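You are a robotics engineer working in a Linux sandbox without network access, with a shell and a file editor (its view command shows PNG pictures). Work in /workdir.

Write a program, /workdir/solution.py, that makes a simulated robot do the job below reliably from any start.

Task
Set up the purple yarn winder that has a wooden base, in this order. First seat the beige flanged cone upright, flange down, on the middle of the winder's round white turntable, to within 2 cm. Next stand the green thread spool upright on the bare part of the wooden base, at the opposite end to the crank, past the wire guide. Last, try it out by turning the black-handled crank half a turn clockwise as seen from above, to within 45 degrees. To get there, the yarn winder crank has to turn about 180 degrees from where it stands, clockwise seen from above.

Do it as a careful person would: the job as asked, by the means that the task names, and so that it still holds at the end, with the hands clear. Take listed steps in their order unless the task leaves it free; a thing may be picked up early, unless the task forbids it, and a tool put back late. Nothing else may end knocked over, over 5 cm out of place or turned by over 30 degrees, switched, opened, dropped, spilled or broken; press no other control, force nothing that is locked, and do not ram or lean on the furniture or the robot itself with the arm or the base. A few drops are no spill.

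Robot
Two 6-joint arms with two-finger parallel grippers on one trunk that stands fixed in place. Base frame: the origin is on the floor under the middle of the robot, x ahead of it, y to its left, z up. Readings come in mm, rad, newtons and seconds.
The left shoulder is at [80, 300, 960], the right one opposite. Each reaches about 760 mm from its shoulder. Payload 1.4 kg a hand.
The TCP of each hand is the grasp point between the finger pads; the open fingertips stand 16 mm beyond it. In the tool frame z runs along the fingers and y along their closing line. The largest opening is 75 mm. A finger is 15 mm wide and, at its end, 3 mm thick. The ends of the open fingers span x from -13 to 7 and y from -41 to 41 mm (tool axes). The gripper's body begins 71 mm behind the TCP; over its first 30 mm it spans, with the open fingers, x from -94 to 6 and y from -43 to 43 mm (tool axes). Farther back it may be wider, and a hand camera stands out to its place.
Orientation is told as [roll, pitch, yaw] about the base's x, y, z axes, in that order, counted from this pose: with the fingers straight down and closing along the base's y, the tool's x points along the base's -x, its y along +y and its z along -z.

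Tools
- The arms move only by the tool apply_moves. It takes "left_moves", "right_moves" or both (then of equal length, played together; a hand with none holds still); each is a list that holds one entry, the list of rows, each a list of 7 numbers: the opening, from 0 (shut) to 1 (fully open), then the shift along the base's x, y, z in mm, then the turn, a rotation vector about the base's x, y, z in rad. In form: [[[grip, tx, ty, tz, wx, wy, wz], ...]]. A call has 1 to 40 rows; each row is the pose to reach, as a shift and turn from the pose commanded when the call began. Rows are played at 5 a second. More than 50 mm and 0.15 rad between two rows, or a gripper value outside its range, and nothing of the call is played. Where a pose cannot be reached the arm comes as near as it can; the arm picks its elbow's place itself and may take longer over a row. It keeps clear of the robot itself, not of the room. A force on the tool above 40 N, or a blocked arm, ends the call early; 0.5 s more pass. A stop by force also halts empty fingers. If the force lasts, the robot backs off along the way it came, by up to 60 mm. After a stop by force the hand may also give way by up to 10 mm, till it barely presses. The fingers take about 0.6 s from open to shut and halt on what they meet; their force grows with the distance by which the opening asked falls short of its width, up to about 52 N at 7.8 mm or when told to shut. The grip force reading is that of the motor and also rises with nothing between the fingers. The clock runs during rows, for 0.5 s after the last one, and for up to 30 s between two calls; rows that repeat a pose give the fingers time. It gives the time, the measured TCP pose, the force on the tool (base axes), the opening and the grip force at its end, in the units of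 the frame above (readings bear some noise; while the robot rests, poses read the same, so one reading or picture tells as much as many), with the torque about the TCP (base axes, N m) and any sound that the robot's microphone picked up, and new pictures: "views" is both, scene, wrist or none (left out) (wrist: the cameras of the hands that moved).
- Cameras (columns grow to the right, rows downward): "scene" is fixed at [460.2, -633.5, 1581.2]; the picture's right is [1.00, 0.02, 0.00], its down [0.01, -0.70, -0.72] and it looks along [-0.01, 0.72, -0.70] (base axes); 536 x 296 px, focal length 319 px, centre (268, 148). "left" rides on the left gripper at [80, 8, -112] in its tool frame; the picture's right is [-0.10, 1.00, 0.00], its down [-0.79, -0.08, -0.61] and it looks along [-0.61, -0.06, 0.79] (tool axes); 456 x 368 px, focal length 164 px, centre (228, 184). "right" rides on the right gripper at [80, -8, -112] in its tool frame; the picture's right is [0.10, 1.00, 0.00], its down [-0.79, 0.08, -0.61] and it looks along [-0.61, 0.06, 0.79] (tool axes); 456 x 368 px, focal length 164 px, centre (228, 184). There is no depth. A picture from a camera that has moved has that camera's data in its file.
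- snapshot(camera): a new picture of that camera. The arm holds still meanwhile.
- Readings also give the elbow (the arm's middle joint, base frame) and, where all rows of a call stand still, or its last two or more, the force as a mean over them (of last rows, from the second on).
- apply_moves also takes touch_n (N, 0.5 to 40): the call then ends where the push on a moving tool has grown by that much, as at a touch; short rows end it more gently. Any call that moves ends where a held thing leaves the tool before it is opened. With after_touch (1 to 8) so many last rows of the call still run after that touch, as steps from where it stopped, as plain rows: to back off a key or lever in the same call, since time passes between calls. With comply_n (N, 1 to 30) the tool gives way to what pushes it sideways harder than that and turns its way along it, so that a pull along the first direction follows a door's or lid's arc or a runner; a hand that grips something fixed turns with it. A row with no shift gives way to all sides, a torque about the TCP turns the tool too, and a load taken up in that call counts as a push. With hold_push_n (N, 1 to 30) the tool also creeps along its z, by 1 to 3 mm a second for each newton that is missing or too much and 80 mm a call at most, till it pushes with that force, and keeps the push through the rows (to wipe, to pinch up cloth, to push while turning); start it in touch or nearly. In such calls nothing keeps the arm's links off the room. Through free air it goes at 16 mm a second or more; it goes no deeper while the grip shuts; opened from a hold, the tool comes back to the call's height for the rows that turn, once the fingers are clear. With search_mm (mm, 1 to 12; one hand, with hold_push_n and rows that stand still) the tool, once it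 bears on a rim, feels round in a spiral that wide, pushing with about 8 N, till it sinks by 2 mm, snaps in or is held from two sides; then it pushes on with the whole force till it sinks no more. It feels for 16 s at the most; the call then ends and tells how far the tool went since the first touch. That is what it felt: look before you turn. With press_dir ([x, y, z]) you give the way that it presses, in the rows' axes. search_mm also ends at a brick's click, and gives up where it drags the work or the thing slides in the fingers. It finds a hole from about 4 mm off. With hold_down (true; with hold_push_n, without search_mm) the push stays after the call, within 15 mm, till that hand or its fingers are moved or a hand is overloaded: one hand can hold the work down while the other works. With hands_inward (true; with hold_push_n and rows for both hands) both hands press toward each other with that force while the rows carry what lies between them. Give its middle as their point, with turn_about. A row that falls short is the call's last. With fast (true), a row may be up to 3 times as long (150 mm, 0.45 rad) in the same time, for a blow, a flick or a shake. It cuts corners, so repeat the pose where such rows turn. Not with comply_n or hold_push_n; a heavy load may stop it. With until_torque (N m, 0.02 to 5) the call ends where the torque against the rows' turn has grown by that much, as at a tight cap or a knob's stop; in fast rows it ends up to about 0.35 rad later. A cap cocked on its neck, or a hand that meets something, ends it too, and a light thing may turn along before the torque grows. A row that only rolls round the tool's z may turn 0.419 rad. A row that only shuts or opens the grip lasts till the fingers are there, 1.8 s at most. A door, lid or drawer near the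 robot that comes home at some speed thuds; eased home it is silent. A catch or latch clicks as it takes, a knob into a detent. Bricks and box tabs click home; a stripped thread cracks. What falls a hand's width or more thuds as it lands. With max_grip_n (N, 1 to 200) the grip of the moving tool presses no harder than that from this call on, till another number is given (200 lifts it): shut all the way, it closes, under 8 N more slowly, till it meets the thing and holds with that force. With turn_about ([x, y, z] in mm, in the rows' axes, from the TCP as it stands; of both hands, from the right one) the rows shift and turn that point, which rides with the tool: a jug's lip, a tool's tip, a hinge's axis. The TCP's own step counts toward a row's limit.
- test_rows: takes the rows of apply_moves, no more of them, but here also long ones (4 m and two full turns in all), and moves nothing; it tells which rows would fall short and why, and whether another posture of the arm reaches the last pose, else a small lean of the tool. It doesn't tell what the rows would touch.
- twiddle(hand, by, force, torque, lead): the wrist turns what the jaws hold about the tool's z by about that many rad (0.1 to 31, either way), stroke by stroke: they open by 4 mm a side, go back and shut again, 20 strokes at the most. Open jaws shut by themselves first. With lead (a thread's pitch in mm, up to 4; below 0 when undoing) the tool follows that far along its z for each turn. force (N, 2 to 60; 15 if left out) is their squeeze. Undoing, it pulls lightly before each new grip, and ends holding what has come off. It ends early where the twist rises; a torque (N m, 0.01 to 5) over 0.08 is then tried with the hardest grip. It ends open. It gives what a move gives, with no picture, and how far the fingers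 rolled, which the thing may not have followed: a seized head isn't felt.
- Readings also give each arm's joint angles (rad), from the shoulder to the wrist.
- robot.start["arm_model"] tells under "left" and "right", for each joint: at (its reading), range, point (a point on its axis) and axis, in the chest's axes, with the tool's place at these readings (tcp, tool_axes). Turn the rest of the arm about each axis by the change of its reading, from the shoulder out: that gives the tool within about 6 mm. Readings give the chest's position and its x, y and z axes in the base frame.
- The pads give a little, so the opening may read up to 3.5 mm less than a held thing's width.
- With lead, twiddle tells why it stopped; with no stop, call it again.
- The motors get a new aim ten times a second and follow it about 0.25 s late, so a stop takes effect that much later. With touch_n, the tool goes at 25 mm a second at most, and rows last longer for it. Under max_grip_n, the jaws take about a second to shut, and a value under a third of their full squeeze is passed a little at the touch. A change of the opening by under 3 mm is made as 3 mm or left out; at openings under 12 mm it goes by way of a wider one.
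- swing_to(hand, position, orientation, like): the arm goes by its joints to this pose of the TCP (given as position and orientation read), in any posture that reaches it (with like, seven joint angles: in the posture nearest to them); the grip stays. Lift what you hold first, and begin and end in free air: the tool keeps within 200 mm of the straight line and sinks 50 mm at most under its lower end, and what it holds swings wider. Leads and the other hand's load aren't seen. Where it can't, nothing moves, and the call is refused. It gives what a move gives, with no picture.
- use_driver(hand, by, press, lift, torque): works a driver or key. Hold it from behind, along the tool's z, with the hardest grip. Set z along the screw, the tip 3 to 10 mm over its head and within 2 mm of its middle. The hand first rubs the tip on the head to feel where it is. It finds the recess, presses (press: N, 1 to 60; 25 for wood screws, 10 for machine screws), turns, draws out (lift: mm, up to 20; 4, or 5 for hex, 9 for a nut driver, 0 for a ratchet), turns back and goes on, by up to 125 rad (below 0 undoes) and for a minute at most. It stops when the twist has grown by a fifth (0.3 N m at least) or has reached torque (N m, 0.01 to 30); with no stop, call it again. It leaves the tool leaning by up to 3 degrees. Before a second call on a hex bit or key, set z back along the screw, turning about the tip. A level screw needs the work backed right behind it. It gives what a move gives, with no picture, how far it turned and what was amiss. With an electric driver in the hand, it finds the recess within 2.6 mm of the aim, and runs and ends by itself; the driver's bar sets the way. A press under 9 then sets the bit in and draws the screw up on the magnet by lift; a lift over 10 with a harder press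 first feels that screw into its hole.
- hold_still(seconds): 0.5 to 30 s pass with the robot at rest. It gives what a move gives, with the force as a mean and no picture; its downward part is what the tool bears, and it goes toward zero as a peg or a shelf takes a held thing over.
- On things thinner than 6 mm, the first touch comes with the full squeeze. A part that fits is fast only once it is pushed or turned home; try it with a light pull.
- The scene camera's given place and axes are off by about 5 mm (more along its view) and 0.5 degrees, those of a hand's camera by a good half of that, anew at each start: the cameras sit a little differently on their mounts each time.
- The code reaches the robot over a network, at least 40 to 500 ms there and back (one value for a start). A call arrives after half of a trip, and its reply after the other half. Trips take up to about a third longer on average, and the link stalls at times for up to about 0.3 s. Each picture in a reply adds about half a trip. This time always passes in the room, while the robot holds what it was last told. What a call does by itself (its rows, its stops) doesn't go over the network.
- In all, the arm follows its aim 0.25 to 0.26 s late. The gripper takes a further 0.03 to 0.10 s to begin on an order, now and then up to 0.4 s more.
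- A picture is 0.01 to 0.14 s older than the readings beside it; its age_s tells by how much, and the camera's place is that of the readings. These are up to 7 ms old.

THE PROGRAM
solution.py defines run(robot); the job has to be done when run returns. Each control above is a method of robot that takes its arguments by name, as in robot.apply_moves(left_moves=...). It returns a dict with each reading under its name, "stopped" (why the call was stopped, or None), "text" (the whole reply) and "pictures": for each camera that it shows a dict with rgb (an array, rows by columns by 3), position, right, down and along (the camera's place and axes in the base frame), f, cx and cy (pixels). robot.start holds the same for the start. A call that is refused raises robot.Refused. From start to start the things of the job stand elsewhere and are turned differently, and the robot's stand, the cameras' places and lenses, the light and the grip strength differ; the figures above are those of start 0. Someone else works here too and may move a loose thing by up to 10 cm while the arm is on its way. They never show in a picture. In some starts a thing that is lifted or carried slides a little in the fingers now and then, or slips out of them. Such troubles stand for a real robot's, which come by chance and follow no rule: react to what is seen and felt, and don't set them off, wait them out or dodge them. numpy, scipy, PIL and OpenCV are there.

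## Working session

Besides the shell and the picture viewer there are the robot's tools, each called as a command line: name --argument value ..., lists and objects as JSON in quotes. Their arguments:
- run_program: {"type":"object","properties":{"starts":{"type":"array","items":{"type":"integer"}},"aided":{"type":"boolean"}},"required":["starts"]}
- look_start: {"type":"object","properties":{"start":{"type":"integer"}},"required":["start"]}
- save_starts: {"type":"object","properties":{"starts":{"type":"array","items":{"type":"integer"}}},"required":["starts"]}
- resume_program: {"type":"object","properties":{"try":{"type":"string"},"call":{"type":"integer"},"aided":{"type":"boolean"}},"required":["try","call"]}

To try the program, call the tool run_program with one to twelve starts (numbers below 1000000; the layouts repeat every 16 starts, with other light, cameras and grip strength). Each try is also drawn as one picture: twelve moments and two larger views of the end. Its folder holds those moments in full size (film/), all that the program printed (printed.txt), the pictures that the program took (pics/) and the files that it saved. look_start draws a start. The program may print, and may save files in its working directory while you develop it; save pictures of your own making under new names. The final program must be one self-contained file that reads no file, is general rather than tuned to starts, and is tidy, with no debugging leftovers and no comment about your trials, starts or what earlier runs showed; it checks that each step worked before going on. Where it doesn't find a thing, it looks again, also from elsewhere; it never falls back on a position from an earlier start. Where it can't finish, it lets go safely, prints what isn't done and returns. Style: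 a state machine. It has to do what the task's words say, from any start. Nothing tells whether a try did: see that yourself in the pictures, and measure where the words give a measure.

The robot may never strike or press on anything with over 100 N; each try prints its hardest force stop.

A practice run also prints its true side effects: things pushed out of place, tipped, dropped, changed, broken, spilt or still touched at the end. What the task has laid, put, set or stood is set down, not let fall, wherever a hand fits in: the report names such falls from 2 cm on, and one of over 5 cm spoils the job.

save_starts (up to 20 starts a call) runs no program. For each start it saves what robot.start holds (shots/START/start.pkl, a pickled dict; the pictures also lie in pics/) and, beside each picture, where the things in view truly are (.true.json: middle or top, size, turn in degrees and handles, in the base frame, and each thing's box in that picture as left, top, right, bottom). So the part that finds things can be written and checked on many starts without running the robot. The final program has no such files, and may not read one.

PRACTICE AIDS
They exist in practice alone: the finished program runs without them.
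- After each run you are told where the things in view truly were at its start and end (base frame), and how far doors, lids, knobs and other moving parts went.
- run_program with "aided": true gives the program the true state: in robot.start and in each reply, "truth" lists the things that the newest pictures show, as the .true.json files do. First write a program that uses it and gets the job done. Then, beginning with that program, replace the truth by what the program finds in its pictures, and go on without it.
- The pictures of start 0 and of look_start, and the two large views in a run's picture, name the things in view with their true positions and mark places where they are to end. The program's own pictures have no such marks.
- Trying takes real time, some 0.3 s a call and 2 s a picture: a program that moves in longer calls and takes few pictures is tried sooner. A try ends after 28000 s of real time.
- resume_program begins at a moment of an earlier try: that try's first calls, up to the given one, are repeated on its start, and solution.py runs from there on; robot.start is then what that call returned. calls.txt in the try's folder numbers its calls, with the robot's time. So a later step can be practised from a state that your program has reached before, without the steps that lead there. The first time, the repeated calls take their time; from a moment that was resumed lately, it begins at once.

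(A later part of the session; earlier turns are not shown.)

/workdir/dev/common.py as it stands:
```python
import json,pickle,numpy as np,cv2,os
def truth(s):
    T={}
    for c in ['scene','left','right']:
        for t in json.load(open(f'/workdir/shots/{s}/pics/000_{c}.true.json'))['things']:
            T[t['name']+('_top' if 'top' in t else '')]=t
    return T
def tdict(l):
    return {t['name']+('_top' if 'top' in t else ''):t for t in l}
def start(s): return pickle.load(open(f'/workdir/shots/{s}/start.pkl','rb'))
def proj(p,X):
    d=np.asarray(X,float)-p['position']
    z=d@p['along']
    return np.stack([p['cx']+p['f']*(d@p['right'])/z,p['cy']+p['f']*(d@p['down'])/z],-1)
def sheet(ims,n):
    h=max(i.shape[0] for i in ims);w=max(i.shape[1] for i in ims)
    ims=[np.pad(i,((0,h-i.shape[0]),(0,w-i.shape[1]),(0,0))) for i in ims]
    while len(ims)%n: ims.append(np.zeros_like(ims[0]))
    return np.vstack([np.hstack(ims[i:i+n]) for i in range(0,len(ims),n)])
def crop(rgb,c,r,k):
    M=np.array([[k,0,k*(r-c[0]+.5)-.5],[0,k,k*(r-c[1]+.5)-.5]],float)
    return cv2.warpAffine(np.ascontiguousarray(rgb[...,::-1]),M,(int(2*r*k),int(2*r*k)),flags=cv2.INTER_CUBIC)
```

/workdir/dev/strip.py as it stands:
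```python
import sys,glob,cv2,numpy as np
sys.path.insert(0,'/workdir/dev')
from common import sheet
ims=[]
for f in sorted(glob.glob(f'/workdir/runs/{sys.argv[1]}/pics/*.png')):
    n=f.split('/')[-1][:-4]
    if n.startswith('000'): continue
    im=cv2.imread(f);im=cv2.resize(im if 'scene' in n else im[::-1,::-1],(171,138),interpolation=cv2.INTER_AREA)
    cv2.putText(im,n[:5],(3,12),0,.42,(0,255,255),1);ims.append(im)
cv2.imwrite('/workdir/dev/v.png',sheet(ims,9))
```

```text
truly, at the end (base frame, mm): yarn cone middle [617.0, 62.0, 985.0], turned 172.0 degrees; yarn winder spindle top [618.0, 59.0, 950.0], turned 177.0 degrees; thread spool middle [602.0, -69.0, 926.0], turned -143.0 degrees; yarn winder's yarn stand top [604.0, -65.0, 898.0], turned 174.0 degrees; yarn winder crank middle [659.0, 151.0, 967.0], turned to 178.5 degrees (shut 0.0, open 360.0); stain brush middle [545.0, -592.0, 899.0], turned -96.0 degrees; washing machine soap drawer middle [556.0, -527.0, 772.0], slid to 0.0 (shut 0.0, open 200.0); sponge middle [528.0, -741.0, 898.0]; flannel middle [736.0, 402.0, 885.0], its own corners [[887.0, 519.0, 885.0], [629.0, 552.0, 885.0], [592.0, 292.0, 885.0], [850.0, 259.0, 885.0]], 100% lying open; washing machine program dial middle [444.0, -696.0, 779.0], turned to -0.0 degrees (shut 0.0, open 315.0); bar of laundry soap middle [707.0, -580.0, 896.0], turned -96.0 degrees; yarn winder spindle middle [618.0, 59.0, 947.0], turned to 357.0 degrees (shut 0.0, open 360.0)
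truly, parts that move: yarn winder crank turns from 0 (shut) to 360 (open) degrees: -0 at the start, -0.7 to 178.5 on the way, 178.5 at the end; tumble dryer start button slides from 0 (shut) to 2 (open) mm: -0 at the start, -0 to -0 on the way, -0 at the end; tumble dryer program dial turns from 0 (shut) to 315 (open) degrees: -0 at the start, -0 to -0 on the way, -0 at the end; tumble dryer water tank slides from 0 (shut) to 200 (open) mm: 0 at the start, 0 to 0 on the way, 0 at the end; washing machine soap drawer slides from 0 (shut) to 200 (open) mm: 0 at the start, 0 to 0 on the way, 0 at the end; yarn winder spindle turns from 0 (shut) to 360 (open) degrees: -0 at the start, -1.5 to 270.4 on the way, 270.4 at the end; washing machine program dial turns from 0 (shut) to 315 (open) degrees: -0 at the start, -0 to -0 on the way, -0 at the end; tumble dryer power button slides from 0 (shut) to 2 (open) mm: -0 at the start, -0 to -0 on the way, -0 at the end
turn_crank: stopped in row 11 (left hand): the held thing left the tool; the commanded pose is now the measured one
The yarn winder is set up and tried out.

start 229: the program ran to its end; ended at 159 s after 96 calls; force stops 0; side effects: none; picture: runs/019_start229/film.png
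truly, at the start (base frame, mm): yarn cone middle [563.0, -200.0, 920.0], turned -82.0 degrees; yarn winder spindle top [602.0, 208.0, 953.0], turned -174.0 degrees; thread spool middle [643.0, -218.0, 913.0], turned 94.0 degrees; yarn winder's yarn stand top [615.0, 84.0, 901.0], turned -174.0 degrees; yarn winder crank middle [562.0, 300.0, 969.0], turned to -0.0 degrees (shut 0.0, open 360.0); tumble dryer water tank middle [569.0, 280.0, 773.0], slid to 0.0 (shut 0.0, open 200.0); yarn winder middle [604.0, 193.0, 956.0], turned -174.0 degrees; tumble dryer start button middle [541.0, -169.0, 765.0], slid to -0.0 (shut 0.0, open 2.0); yarn winder spindle middle [602.0, 208.0, 950.0], turned to -0.0 degrees (shut 0.0, open 360.0); tumble dryer program dial middle [506.0, 89.0, 781.0], turned to -0.0 degrees (shut 0.0, open 315.0); tumble dryer power button middle [530.0, -65.0, 765.0], slid to -0.0 (shut 0.0, open 2.0); washing machine soap drawer middle [664.0, -357.0, 774.0], slid to 0.0 (shut 0.0, open 200.0); stain brush middle [668.0, -422.0, 902.0], turned -84.0 degrees; washing machine program dial middle [592.0, -546.0, 781.0], turned to -0.0 degrees (shut 0.0, open 315.0); flannel middle [642.0, 589.0, 887.0], its own corners [[764.0, 736.0, 888.0], [505.0, 713.0, 888.0], [525.0, 451.0, 888.0], [784.0, 474.0, 888.0]], 100% lying open; sponge middle [683.0, -572.0, 901.0]
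truly, at the end (base frame, mm): yarn cone middle [601.0, 209.0, 988.0], turned -69.0 degrees; yarn winder spindle top [602.0, 208.0, 953.0], turned -177.0 degrees; thread spool middle [610.0, 79.0, 929.0], turned 117.0 degrees; yarn winder's yarn stand top [615.0, 84.0, 901.0], turned -174.0 degrees; yarn winder crank middle [622.0, 305.0, 969.0], turned to 181.5 degrees (shut 0.0, open 360.0); yarn winder spindle middle [602.0, 208.0, 950.0], turned to 363.0 degrees (shut 0.0, open 360.0); yarn winder middle [603.0, 193.0, 956.0], turned -174.0 degrees; stain brush middle [668.0, -422.0, 902.0], turned -84.0 degrees; flannel middle [642.0, 589.0, 887.0], its own corners [[764.0, 736.0, 888.0], [505.0, 713.0, 888.0], [525.0, 451.0, 888.0], [784.0, 474.0, 888.0]], 100% lying open; tumble dryer water tank middle [569.0, 280.0, 773.0], slid to 0.0 (shut 0.0, open 200.0); washing machine program dial middle [592.0, -546.0, 781.0], turned to -0.0 degrees (shut 0.0, open 315.0); sponge middle [683.0, -572.0, 901.0]; washing machine soap drawer middle [664.0, -357.0, 774.0], slid to 0.0 (shut 0.0, open 200.0); tumble dryer start button middle [541.0, -169.0, 765.0], slid to -0.0 (shut 0.0, open 2.0)
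truly, parts that move: yarn winder crank turns from 0 (shut) to 360 (open) degrees: -0 at the start, -0.1 to 181.5 on the way, 181.5 at the end; tumble dryer water tank slides from 0 (shut) to 200 (open) mm: 0 at the start, 0 to 0 on the way, 0 at the end; tumble dryer start button slides from 0 (shut) to 2 (open) mm: -0 at the start, -0 to -0 on the way, -0 at the end; yarn winder spindle turns from 0 (shut) to 360 (open) degrees: -0 at the start, -0.3 to 363 on the way, 363 at the end; tumble dryer program dial turns from 0 (shut) to 315 (open) degrees: -0 at the start, -0 to -0 on the way, -0 at the end; tumble dryer power button slides from 0 (shut) to 2 (open) mm: -0 at the start, -0 to -0 on the way, -0 at the end; washing machine soap drawer slides from 0 (shut) to 200 (open) mm: 0 at the start, 0 to 0 on the way, 0 at the end; washing machine program dial turns from 0 (shut) to 315 (open) degrees: -0 at the start, -0 to -0 on the way, -0 at the end
The yarn winder is set up and tried out.

start 230: the program ran to its end; ended at 236 s after 120 calls; force stops 0; side effects: none; picture: runs/019_start230/film.png
truly, at the start (base frame, mm): yarn cone middle [606.0, -210.0, 916.0], turned 10.0 degrees; yarn winder spindle top [643.0, 146.0, 949.0], turned -176.0 degrees; thread spool middle [710.0, -164.0, 909.0], turned 19.0 degrees; yarn winder's yarn stand top [652.0, 21.0, 897.0], turned -176.0 degrees; yarn winder crank middle [605.0, 238.0, 966.0], turned to -0.0 degrees (shut 0.0, open 360.0); tumble dryer start button middle [569.0, -220.0, 762.0], slid to -0.0 (shut 0.0, open 2.0); tumble dryer water tank middle [611.0, 227.0, 770.0], slid to 0.0 (shut 0.0, open 200.0); tumble dryer power button middle [562.0, -116.0, 762.0], slid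 to -0.0 (shut 0.0, open 2.0); yarn winder middle [644.0, 131.0, 953.0], turned -176.0 degrees; yarn winder spindle middle [643.0, 146.0, 946.0], turned to -0.0 degrees (shut 0.0, open 360.0); tumble dryer program dial middle [542.0, 38.0, 778.0], turned to -0.0 degrees (shut 0.0, open 315.0); washing machine soap drawer middle [687.0, -412.0, 771.0], slid to 0.0 (shut 0.0, open 200.0); stain brush middle [689.0, -477.0, 898.0], turned -86.0 degrees; flannel middle [693.0, 535.0, 884.0], its own corners [[819.0, 678.0, 884.0], [560.0, 662.0, 884.0], [572.0, 400.0, 884.0], [832.0, 415.0, 884.0]], 100% lying open; washing machine program dial middle [609.0, -598.0, 778.0], turned to -0.0 degrees (shut 0.0, open 315.0); sponge middle [700.0, -627.0, 898.0]
truly, at the end (base frame, mm): yarn cone middle [643.0, 147.0, 984.0], turned 28.0 degrees; yarn winder spindle top [643.0, 146.0, 949.0], turned -160.0 degrees; thread spool middle [647.0, 14.0, 925.0], turned 35.0 degrees; yarn winder's yarn stand top [652.0, 21.0, 897.0], turned -176.0 degrees; yarn winder crank middle [666.0, 247.0, 966.0], turned to 172.3 degrees (shut 0.0, open 360.0); stain brush middle [689.0, -477.0, 898.0], turned -86.0 degrees; flannel middle [693.0, 535.0, 884.0], its own corners [[819.0, 678.0, 884.0], [560.0, 662.0, 884.0], [572.0, 400.0, 884.0], [832.0, 415.0, 884.0]], 100% lying open; yarn winder spindle middle [643.0, 146.0, 946.0], turned to 344.6 degrees (shut 0.0, open 360.0); tumble dryer start button middle [569.0, -220.0, 762.0], slid to -0.0 (shut 0.0, open 2.0); yarn winder middle [644.0, 131.0, 953.0], turned -176.0 degrees; washing machine program dial middle [609.0, -598.0, 778.0], turned to -0.0 degrees (shut 0.0, open 315.0); tumble dryer water tank middle [611.0, 227.0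, 770.0], slid to 0.0 (shut 0.0, open 200.0); sponge middle [700.0, -627.0, 898.0]; washing machine soap drawer middle [687.0, -412.0, 771.0], slid to 0.0 (shut 0.0, open 200.0)
truly, parts that move: yarn winder crank turns from 0 (shut) to 360 (open) degrees: -0 at the start, -0.1 to 172.3 on the way, 172.3 at the end; tumble dryer start button slides from 0 (shut) to 2 (open) mm: -0 at the start, -0 to -0 on the way, -0 at the end; tumble dryer water tank slides from 0 (shut) to 200 (open) mm: 0 at the start, 0 to 0 on the way, 0 at the end; tumble dryer power button slides from 0 (shut) to 2 (open) mm: -0 at the start, -0 to -0 on the way, -0 at the end; yarn winder spindle turns from 0 (shut) to 360 (open) degrees: -0 at the start, -0.2 to 344.6 on the way, 344.6 at the end; tumble dryer program dial turns from 0 (shut) to 315 (open) degrees: -0 at the start, -0 to -0 on the way, -0 at the end; washing machine soap drawer slides from 0 (shut) to 200 (open) mm: 0 at the start, 0 to 0 on the way, 0 at the end; washing machine program dial turns from 0 (shut) to 315 (open) degrees: -0 at the start, -0 to -0 on the way, -0 at the end
The yarn winder is set up and tried out.
```

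run_program --starts '[224,227,228,231]'

```text
start 224: the program ran to its end; ended at 187 s after 118 calls; force stops 0; side effects: none; picture: runs/020_start224/film.png
truly, at the start (base frame, mm): yarn cone middle [562.0, -293.0, 909.0], turned -40.0 degrees; yarn winder spindle top [611.0, 79.0, 942.0], turned 178.0 degrees; thread spool middle [607.0, -194.0, 902.0], turned -57.0 degrees; yarn winder's yarn stand top [607.0, -46.0, 890.0], turned 178.0 degrees; yarn winder crank middle [583.0, 175.0, 958.0], turned to -0.0 degrees (shut 0.0, open 360.0); tumble dryer start button middle [500.0, -281.0, 754.0], slid to -0.0 (shut 0.0, open 2.0); tumble dryer power button middle [503.0, -176.0, 754.0], slid to -0.0 (shut 0.0, open 2.0); tumble dryer water tank middle [588.0, 160.0, 762.0], slid to 0.0 (shut 0.0, open 200.0); washing machine soap drawer middle [597.0, -483.0, 763.0], slid to 0.0 (shut 0.0, open 200.0); yarn winder middle [611.0, 64.0, 945.0], turned 178.0 degrees; yarn winder spindle middle [611.0, 79.0, 939.0], turned to -0.0 degrees (shut 0.0, open 360.0); stain brush middle [592.0, -549.0, 891.0], turned -92.0 degrees; tumble dryer program dial middle [500.0, -20.0, 770.0], turned to -0.0 degrees (shut 0.0, open 315.0); flannel middle [702.0, 457.0, 877.0], its own corners [[842.0, 587.0, 877.0], [582.0, 598.0, 877.0], [567.0, 336.0, 877.0], [827.0, 324.0, 877.0]], 100% lying open; washing machine program dial middle [500.0, -661.0, 770.0], turned to -0.0 degrees (shut 0.0, open 315.0); bar of laundry soap middle [752.0, -550.0, 888.0], turned -92.0 degrees
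truly, at the end (base frame, mm): yarn cone middle [609.0, 81.0, 977.0], turned 19.0 degrees; yarn winder spindle top [611.0, 79.0, 942.0], turned -164.0 degrees; thread spool middle [605.0, -50.0, 918.0], turned -17.0 degrees; yarn winder's yarn stand top [607.0, -46.0, 890.0], turned 178.0 degrees; yarn winder crank middle [645.0, 178.0, 958.0], turned to 171.3 degrees (shut 0.0, open 360.0); stain brush middle [592.0, -549.0, 891.0], turned -92.0 degrees; flannel middle [702.0, 457.0, 877.0], its own corners [[842.0, 587.0, 877.0], [582.0, 598.0, 877.0], [567.0, 336.0, 877.0], [827.0, 324.0, 877.0]], 100% lying open; washing machine soap drawer middle [597.0, -483.0, 763.0], slid to 0.0 (shut 0.0, open 200.0); sponge middle [587.0, -698.0, 890.0]; washing machine program dial middle [500.0, -661.0, 770.0], turned to -0.0 degrees (shut 0.0, open 315.0); yarn winder spindle middle [611.0, 79.0, 939.0], turned to 342.6 degrees (shut 0.0, open 360.0); yarn winder middle [611.0, 64.0, 945.0], turned 178.0 degrees; tumble dryer water tank middle [588.0, 160.0, 762.0], slid to 0.0 (shut 0.0, open 200.0); bar of laundry soap middle [752.0, -550.0, 888.0], turned -92.0 degrees
truly, parts that move: yarn winder crank turns from 0 (shut) to 360 (open) degrees: -0 at the start, -0.7 to 171.3 on the way, 171.3 at the end; tumble dryer start button slides from 0 (shut) to 2 (open) mm: -0 at the start, -0 to -0 on the way, -0 at the end; tumble dryer power button slides from 0 (shut) to 2 (open) mm: -0 at the start, -0 to -0 on the way, -0 at the end; tumble dryer water tank slides from 0 (shut) to 200 (open) mm: 0 at the start, 0 to 0 on the way, 0 at the end; washing machine soap drawer slides from 0 (shut) to 200 (open) mm: 0 at the start, 0 to 0 on the way, 0 at the end; yarn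 winder spindle turns from 0 (shut) to 360 (open) degrees: -0 at the start, -1.4 to 342.6 on the way, 342.6 at the end; tumble dryer program dial turns from 0 (shut) to 315 (open) degrees: -0 at the start, -0 to -0 on the way, -0 at the end; washing machine program dial turns from 0 (shut) to 315 (open) degrees: -0 at the start, -0 to -0 on the way, -0 at the end
The yarn winder is set up and tried out.

start 227: the program ran to its end; ended at 221 s after 122 calls; force stops 0; side effects: none; picture: runs/020_start227/film.png
truly, at the start (base frame, mm): yarn cone middle [626.0, -179.0, 918.0], turned -115.0 degrees; yarn winder spindle top [617.0, 45.0, 951.0], turned 178.0 degrees; thread spool middle [621.0, -352.0, 911.0], turned 59.0 degrees; yarn winder's yarn stand top [612.0, -80.0, 899.0], turned 178.0 degrees; yarn winder crank middle [589.0, 141.0, 968.0], turned to -0.0 degrees (shut 0.0, open 360.0); tumble dryer start button middle [503.0, -328.0, 764.0], slid to -0.0 (shut 0.0, open 2.0); tumble dryer power button middle [506.0, -223.0, 764.0], slid to -0.0 (shut 0.0, open 2.0); tumble dryer program dial middle [504.0, -68.0, 780.0], turned to -0.0 degrees (shut 0.0, open 315.0); tumble dryer water tank middle [593.0, 112.0, 771.0], slid to 0.0 (shut 0.0, open 200.0); washing machine soap drawer middle [599.0, -531.0, 773.0], slid to 0.0 (shut 0.0, open 200.0); flannel middle [709.0, 408.0, 886.0], its own corners [[850.0, 537.0, 886.0], [590.0, 550.0, 886.0], [573.0, 288.0, 886.0], [833.0, 274.0, 886.0]], 100% lying open; yarn winder middle [616.0, 30.0, 955.0], turned 178.0 degrees; yarn winder spindle middle [617.0, 45.0, 948.0], turned to -0.0 degrees (shut 0.0, open 360.0); stain brush middle [593.0, -597.0, 900.0], turned -92.0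 degrees
truly, at the end (base frame, mm): yarn cone middle [614.0, 48.0, 986.0], turned -53.0 degrees; yarn winder spindle top [617.0, 45.0, 951.0], turned -165.0 degrees; thread spool middle [614.0, -83.0, 927.0], turned 106.0 degrees; yarn winder's yarn stand top [612.0, -80.0, 899.0], turned 178.0 degrees; yarn winder crank middle [651.0, 143.0, 968.0], turned to 171.5 degrees (shut 0.0, open 360.0); stain brush middle [593.0, -597.0, 900.0], turned -92.0 degrees; tumble dryer start button middle [503.0, -328.0, 764.0], slid to -0.0 (shut 0.0, open 2.0); flannel middle [709.0, 408.0, 886.0], its own corners [[850.0, 537.0, 886.0], [590.0, 550.0, 886.0], [573.0, 288.0, 886.0], [833.0, 274.0, 886.0]], 100% lying open; washing machine soap drawer middle [599.0, -531.0, 773.0], slid to 0.0 (shut 0.0, open 200.0); washing machine program dial middle [501.0, -709.0, 780.0], turned to -0.0 degrees (shut 0.0, open 315.0); sponge middle [588.0, -747.0, 899.0]
truly, parts that move: yarn winder crank turns from 0 (shut) to 360 (open) degrees: -0 at the start, -0 to 171.5 on the way, 171.5 at the end; tumble dryer start button slides from 0 (shut) to 2 (open) mm: -0 at the start, -0 to -0 on the way, -0 at the end; tumble dryer power button slides from 0 (shut) to 2 (open) mm: -0 at the start, -0 to -0 on the way, -0 at the end; tumble dryer program dial turns from 0 (shut) to 315 (open) degrees: -0 at the start, -0 to -0 on the way, -0 at the end; tumble dryer water tank slides from 0 (shut) to 200 (open) mm: 0 at the start, 0 to 0 on the way, 0 at the end; washing machine soap drawer slides from 0 (shut) to 200 (open) mm: 0 at the start, 0 to 0 on the way, 0 at the end; yarn winder spindle turns from 0 (shut) to 360 (open) degrees: -0 at the start, -0 to 343 on the way, 343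 at the end; hand steamer steam switch slides from 0 (shut) to 14 (open) mm: 0 at the start, 0 to 0 on the way, 0 at the end
The yarn winder is set up and tried out.

start 228: the program ran to its end; ended at 167 s after 87 calls; force stops 0; side effects: none; picture: runs/020_start228/film.png
truly, at the start (base frame, mm): yarn cone middle [174.0, -627.0, 920.0], turned 16.0 degrees; yarn winder spindle top [497.0, -385.0, 953.0], turned 134.0 degrees; thread spool middle [334.0, -725.0, 913.0], turned 88.0 degrees; yarn winder's yarn stand top [407.0, -472.0, 901.0], turned 134.0 degrees; yarn winder crank middle [544.0, -297.0, 970.0], turned to -0.0 degrees (shut 0.0, open 360.0); stain brush middle [38.0, -828.0, 902.0], turned -136.0 degrees; bar of laundry soap middle [158.0, -934.0, 899.0], turned -136.0 degrees; sponge middle [-70.0, -932.0, 901.0]
truly, at the end (base frame, mm): yarn cone middle [492.0, -384.0, 988.0], turned 62.0 degrees; yarn winder spindle top [495.0, -387.0, 953.0], turned 116.0 degrees; thread spool middle [404.0, -477.0, 929.0], turned 148.0 degrees; yarn winder's yarn stand top [405.0, -473.0, 901.0], turned 134.0 degrees; yarn winder crank middle [582.0, -346.0, 970.0], turned to 189.0 degrees (shut 0.0, open 360.0); stain brush middle [38.0, -828.0, 902.0], turned -136.0 degrees; washing machine soap drawer middle [87.0, -784.0, 775.0], slid to 0.0 (shut 0.0, open 200.0); bar of laundry soap middle [158.0, -934.0, 899.0], turned -136.0 degrees; sponge middle [-70.0, -932.0, 901.0]
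truly, parts that move: yarn winder crank turns from 0 (shut) to 360 (open) degrees: -0 at the start, -0 to 189 on the way, 189 at the end; yarn winder spindle turns from 0 (shut) to 360 (open) degrees: -0 at the start, -0 to 129.1 on the way, 129.1 at the end; tumble dryer water tank slides from 0 (shut) to 200 (open) mm: 0 at the start, 0 to 0 on the way, 0 at the end; tumble dryer start button slides from 0 (shut) to 2 (open) mm: -0 at the start, -0 to -0 on the way, -0 at the end; washing machine soap drawer slides from 0 (shut) to 200 (open) mm: 0 at the start, 0 to 0 on the way, 0 at the end; stain spray trigger turns from 0 (shut) to 20 (open) degrees: -0 at the start, -0 to -0 on the way, -0 at the end; yarn winder spindle turns from 0 (shut) to 360 (open) degrees: 245.7 at the start, 245.7 to 247.4 on the way, 247.4 at the end; laundry chest duster drawer slides from 0 (shut) to 394 (open) mm: 0 at the start, 0 to 0 on the way, 0 at the end
The yarn winder is set up and tried out.

start 231: the program ran to its end; ended at 182 s after 119 calls; force stops 0; side effects: none; picture: runs/020_start231/film.png
truly, at the start (base frame, mm): yarn cone middle [554.0, -315.0, 913.0], turned -145.0 degrees; yarn winder spindle top [604.0, 97.0, 946.0], turned -177.0 degrees; thread spool middle [617.0, -203.0, 906.0], turned 27.0 degrees; yarn winder's yarn stand top [612.0, -28.0, 894.0], turned -177.0 degrees; yarn winder crank middle [568.0, 190.0, 963.0], turned to -0.0 degrees (shut 0.0, open 360.0); tumble dryer start button middle [525.0, -268.0, 759.0], slid to -0.0 (shut 0.0, open 2.0); tumble dryer power button middle [519.0, -163.0, 759.0], slid to -0.0 (shut 0.0, open 2.0); tumble dryer water tank middle [574.0, 179.0, 767.0], slid to 0.0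 (shut 0.0, open 200.0); yarn winder middle [605.0, 82.0, 950.0], turned -177.0 degrees; yarn winder spindle middle [604.0, 97.0, 943.0], turned to -0.0 degrees (shut 0.0, open 360.0); washing machine soap drawer middle [640.0, -461.0, 768.0], slid to 0.0 (shut 0.0, open 200.0); flannel middle [660.0, 485.0, 881.0], its own corners [[788.0, 626.0, 881.0], [528.0, 615.0, 881.0], [537.0, 352.0, 881.0], [797.0, 363.0, 881.0]], 100% lying open; tumble dryer program dial middle [502.0, -9.0, 775.0], turned to -0.0 degrees (shut 0.0, open 315.0); stain brush middle [641.0, -527.0, 895.0], turned -87.0 degrees; washing machine program dial middle [560.0, -647.0, 775.0], turned to -0.0 degrees (shut 0.0, open 315.0)
truly, at the end (base frame, mm): yarn cone middle [599.0, 100.0, 981.0], turned -115.0 degrees; yarn winder spindle top [603.0, 97.0, 946.0], turned -154.0 degrees; thread spool middle [611.0, -30.0, 922.0], turned 63.0 degrees; yarn winder's yarn stand top [611.0, -28.0, 894.0], turned -176.0 degrees; yarn winder crank middle [627.0, 199.0, 963.0], turned to 169.0 degrees (shut 0.0, open 360.0); stain brush middle [641.0, -527.0, 895.0], turned -87.0 degrees; flannel middle [660.0, 485.0, 881.0], its own corners [[788.0, 626.0, 881.0], [528.0, 615.0, 881.0], [537.0, 352.0, 881.0], [797.0, 363.0, 881.0]], 100% lying open; tumble dryer start button middle [525.0, -268.0, 759.0], slid to -0.0 (shut 0.0, open 2.0); washing machine soap drawer middle [640.0, -461.0, 768.0], slid to 0.0 (shut 0.0, open 200.0); tumble dryer power button middle [519.0, -163.0, 759.0], slid to -0.0 (shut 0.0, open 2.0); yarn winder spindle middle [603.0, 97.0, 943.0], turned to 338.0 degrees (shut 0.0, open 360.0); washing machine program dial middle [560.0, -647.0, 775.0], turned to -0.0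 degrees (shut 0.0, open 315.0); yarn winder middle [604.0, 82.0, 950.0], turned -176.0 degrees; sponge middle [650.0, -676.0, 894.0]; tumble dryer water tank middle [574.0, 179.0, 767.0], slid to 0.0 (shut 0.0, open 200.0)
truly, parts that move: yarn winder crank turns from 0 (shut) to 360 (open) degrees: -0 at the start, -0 to 169 on the way, 169 at the end; tumble dryer start button slides from 0 (shut) to 2 (open) mm: -0 at the start, -0 to -0 on the way, -0 at the end; tumble dryer power button slides from 0 (shut) to 2 (open) mm: -0 at the start, -0 to -0 on the way, -0 at the end; tumble dryer water tank slides from 0 (shut) to 200 (open) mm: 0 at the start, 0 to 0 on the way, 0 at the end; yarn winder spindle turns from 0 (shut) to 360 (open) degrees: -0 at the start, -0 to 264.8 on the way, 264.8 at the end; washing machine soap drawer slides from 0 (shut) to 200 (open) mm: 0 at the start, 0 to 0 on the way, 0 at the end; tumble dryer program dial turns from 0 (shut) to 315 (open) degrees: -0 at the start, -0 to -0 on the way, -0 at the end; washing machine program dial turns from 0 (shut) to 315 (open) degrees: -0 at the start, -0 to -0 on the way, -0 at the end
The yarn winder is set up and tried out.
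```

```bash
cd /workdir/dev && python3 strip.py 019_start221 && cp v.png v1.png && python3 strip.py 019_start223 && python3 -c "
import cv2,numpy as np
cv2.imwrite('v2.png',np.vstack([cv2.imread('v1.png'),cv2.imread('v.png')]))"
```

```text
(no output)
```

View /workdir/dev/v2.png

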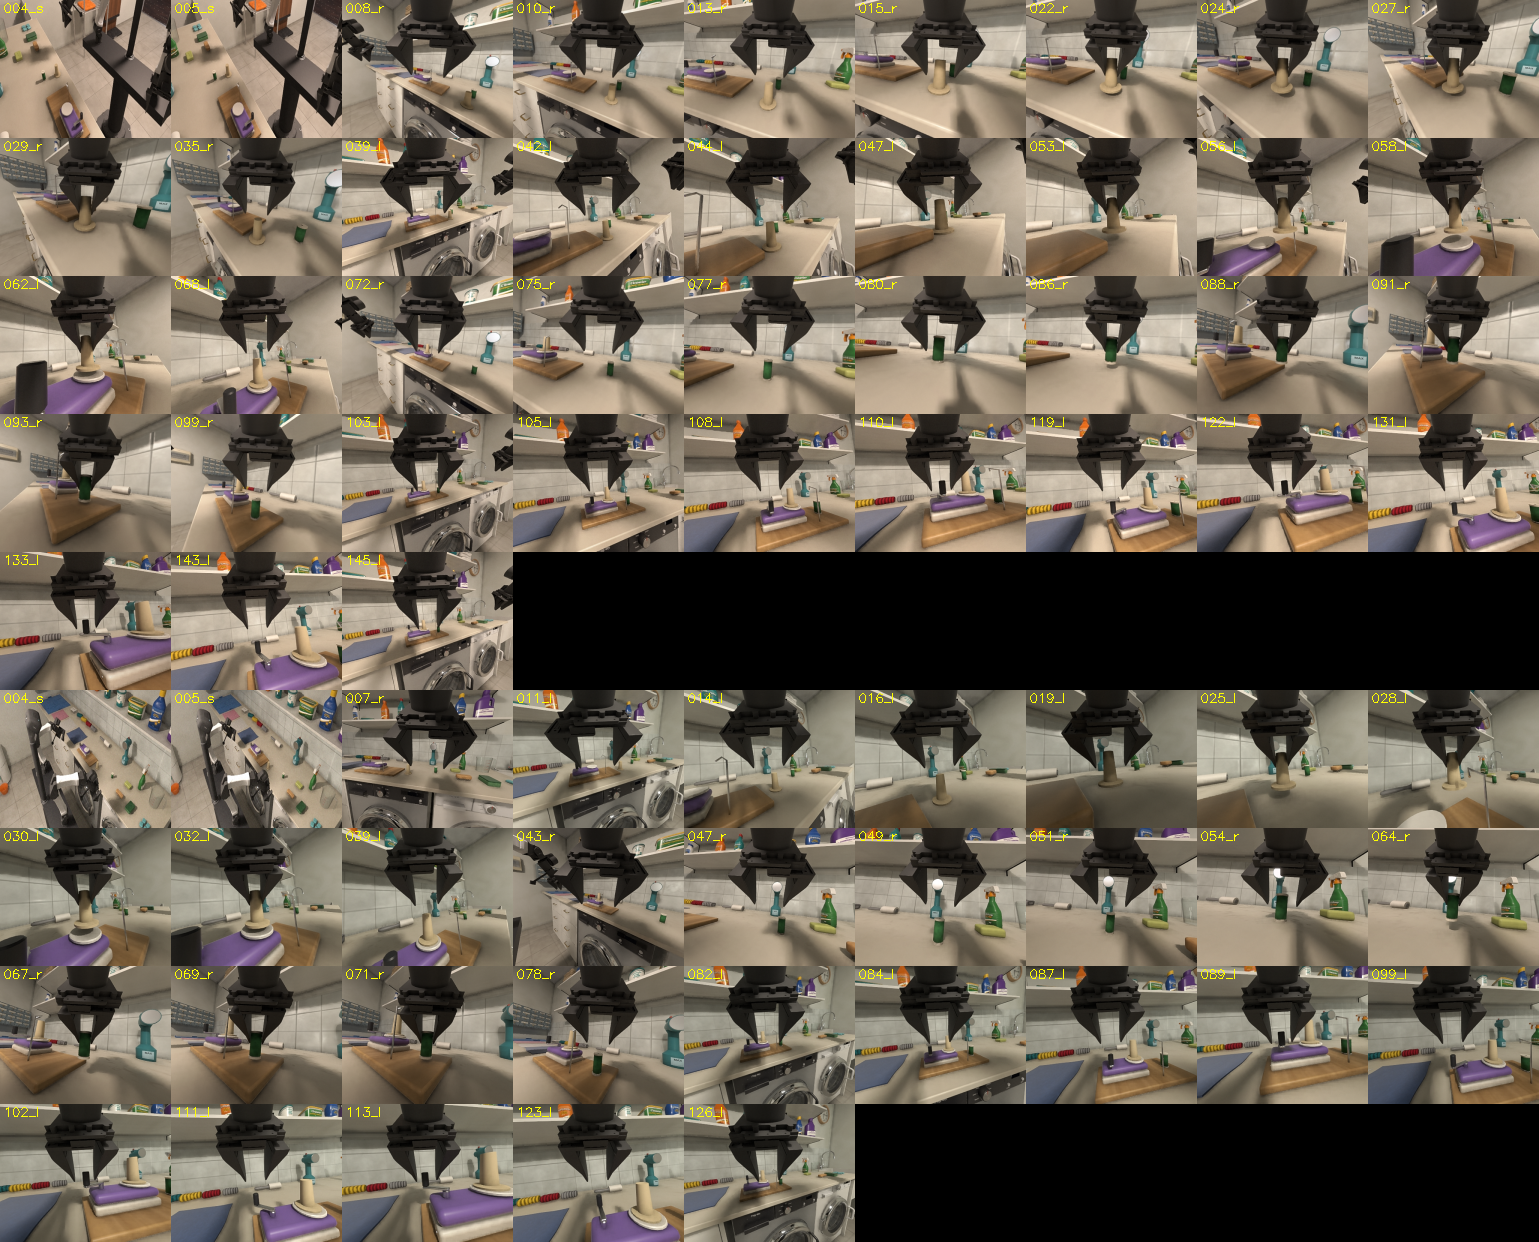

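```bash
cd /workdir && cmp solution.py dev/final_v3.py && echo "same as tested"; grep -nE "open\(|pickle|truth|DEV|dbg|FAULT|imwrite|import " solution.py; cat runs/019_*/printed.txt runs/020_*/printed.txt | cut -c1-90 | sort | uniq -c; grep -l "left the tool" runs/019_*/printed.txt runs/020_*/printed.txt | wc -l
```

```text
same as tested
7:from collections import Counter
8:from enum import Enum, auto
10:import cv2
11:import numpy as np
12:from scipy.sparse import coo_matrix
13:from scipy.sparse.csgraph import dijkstra
14:from scipy.spatial import ConvexHull, cKDTree
15:from scipy.spatial.transform import Rotation
     16 The yarn winder is set up and tried out.
      5 turn_crank: stopped in row 11 (left hand): the held thing left the tool; the commanded pos
5
```

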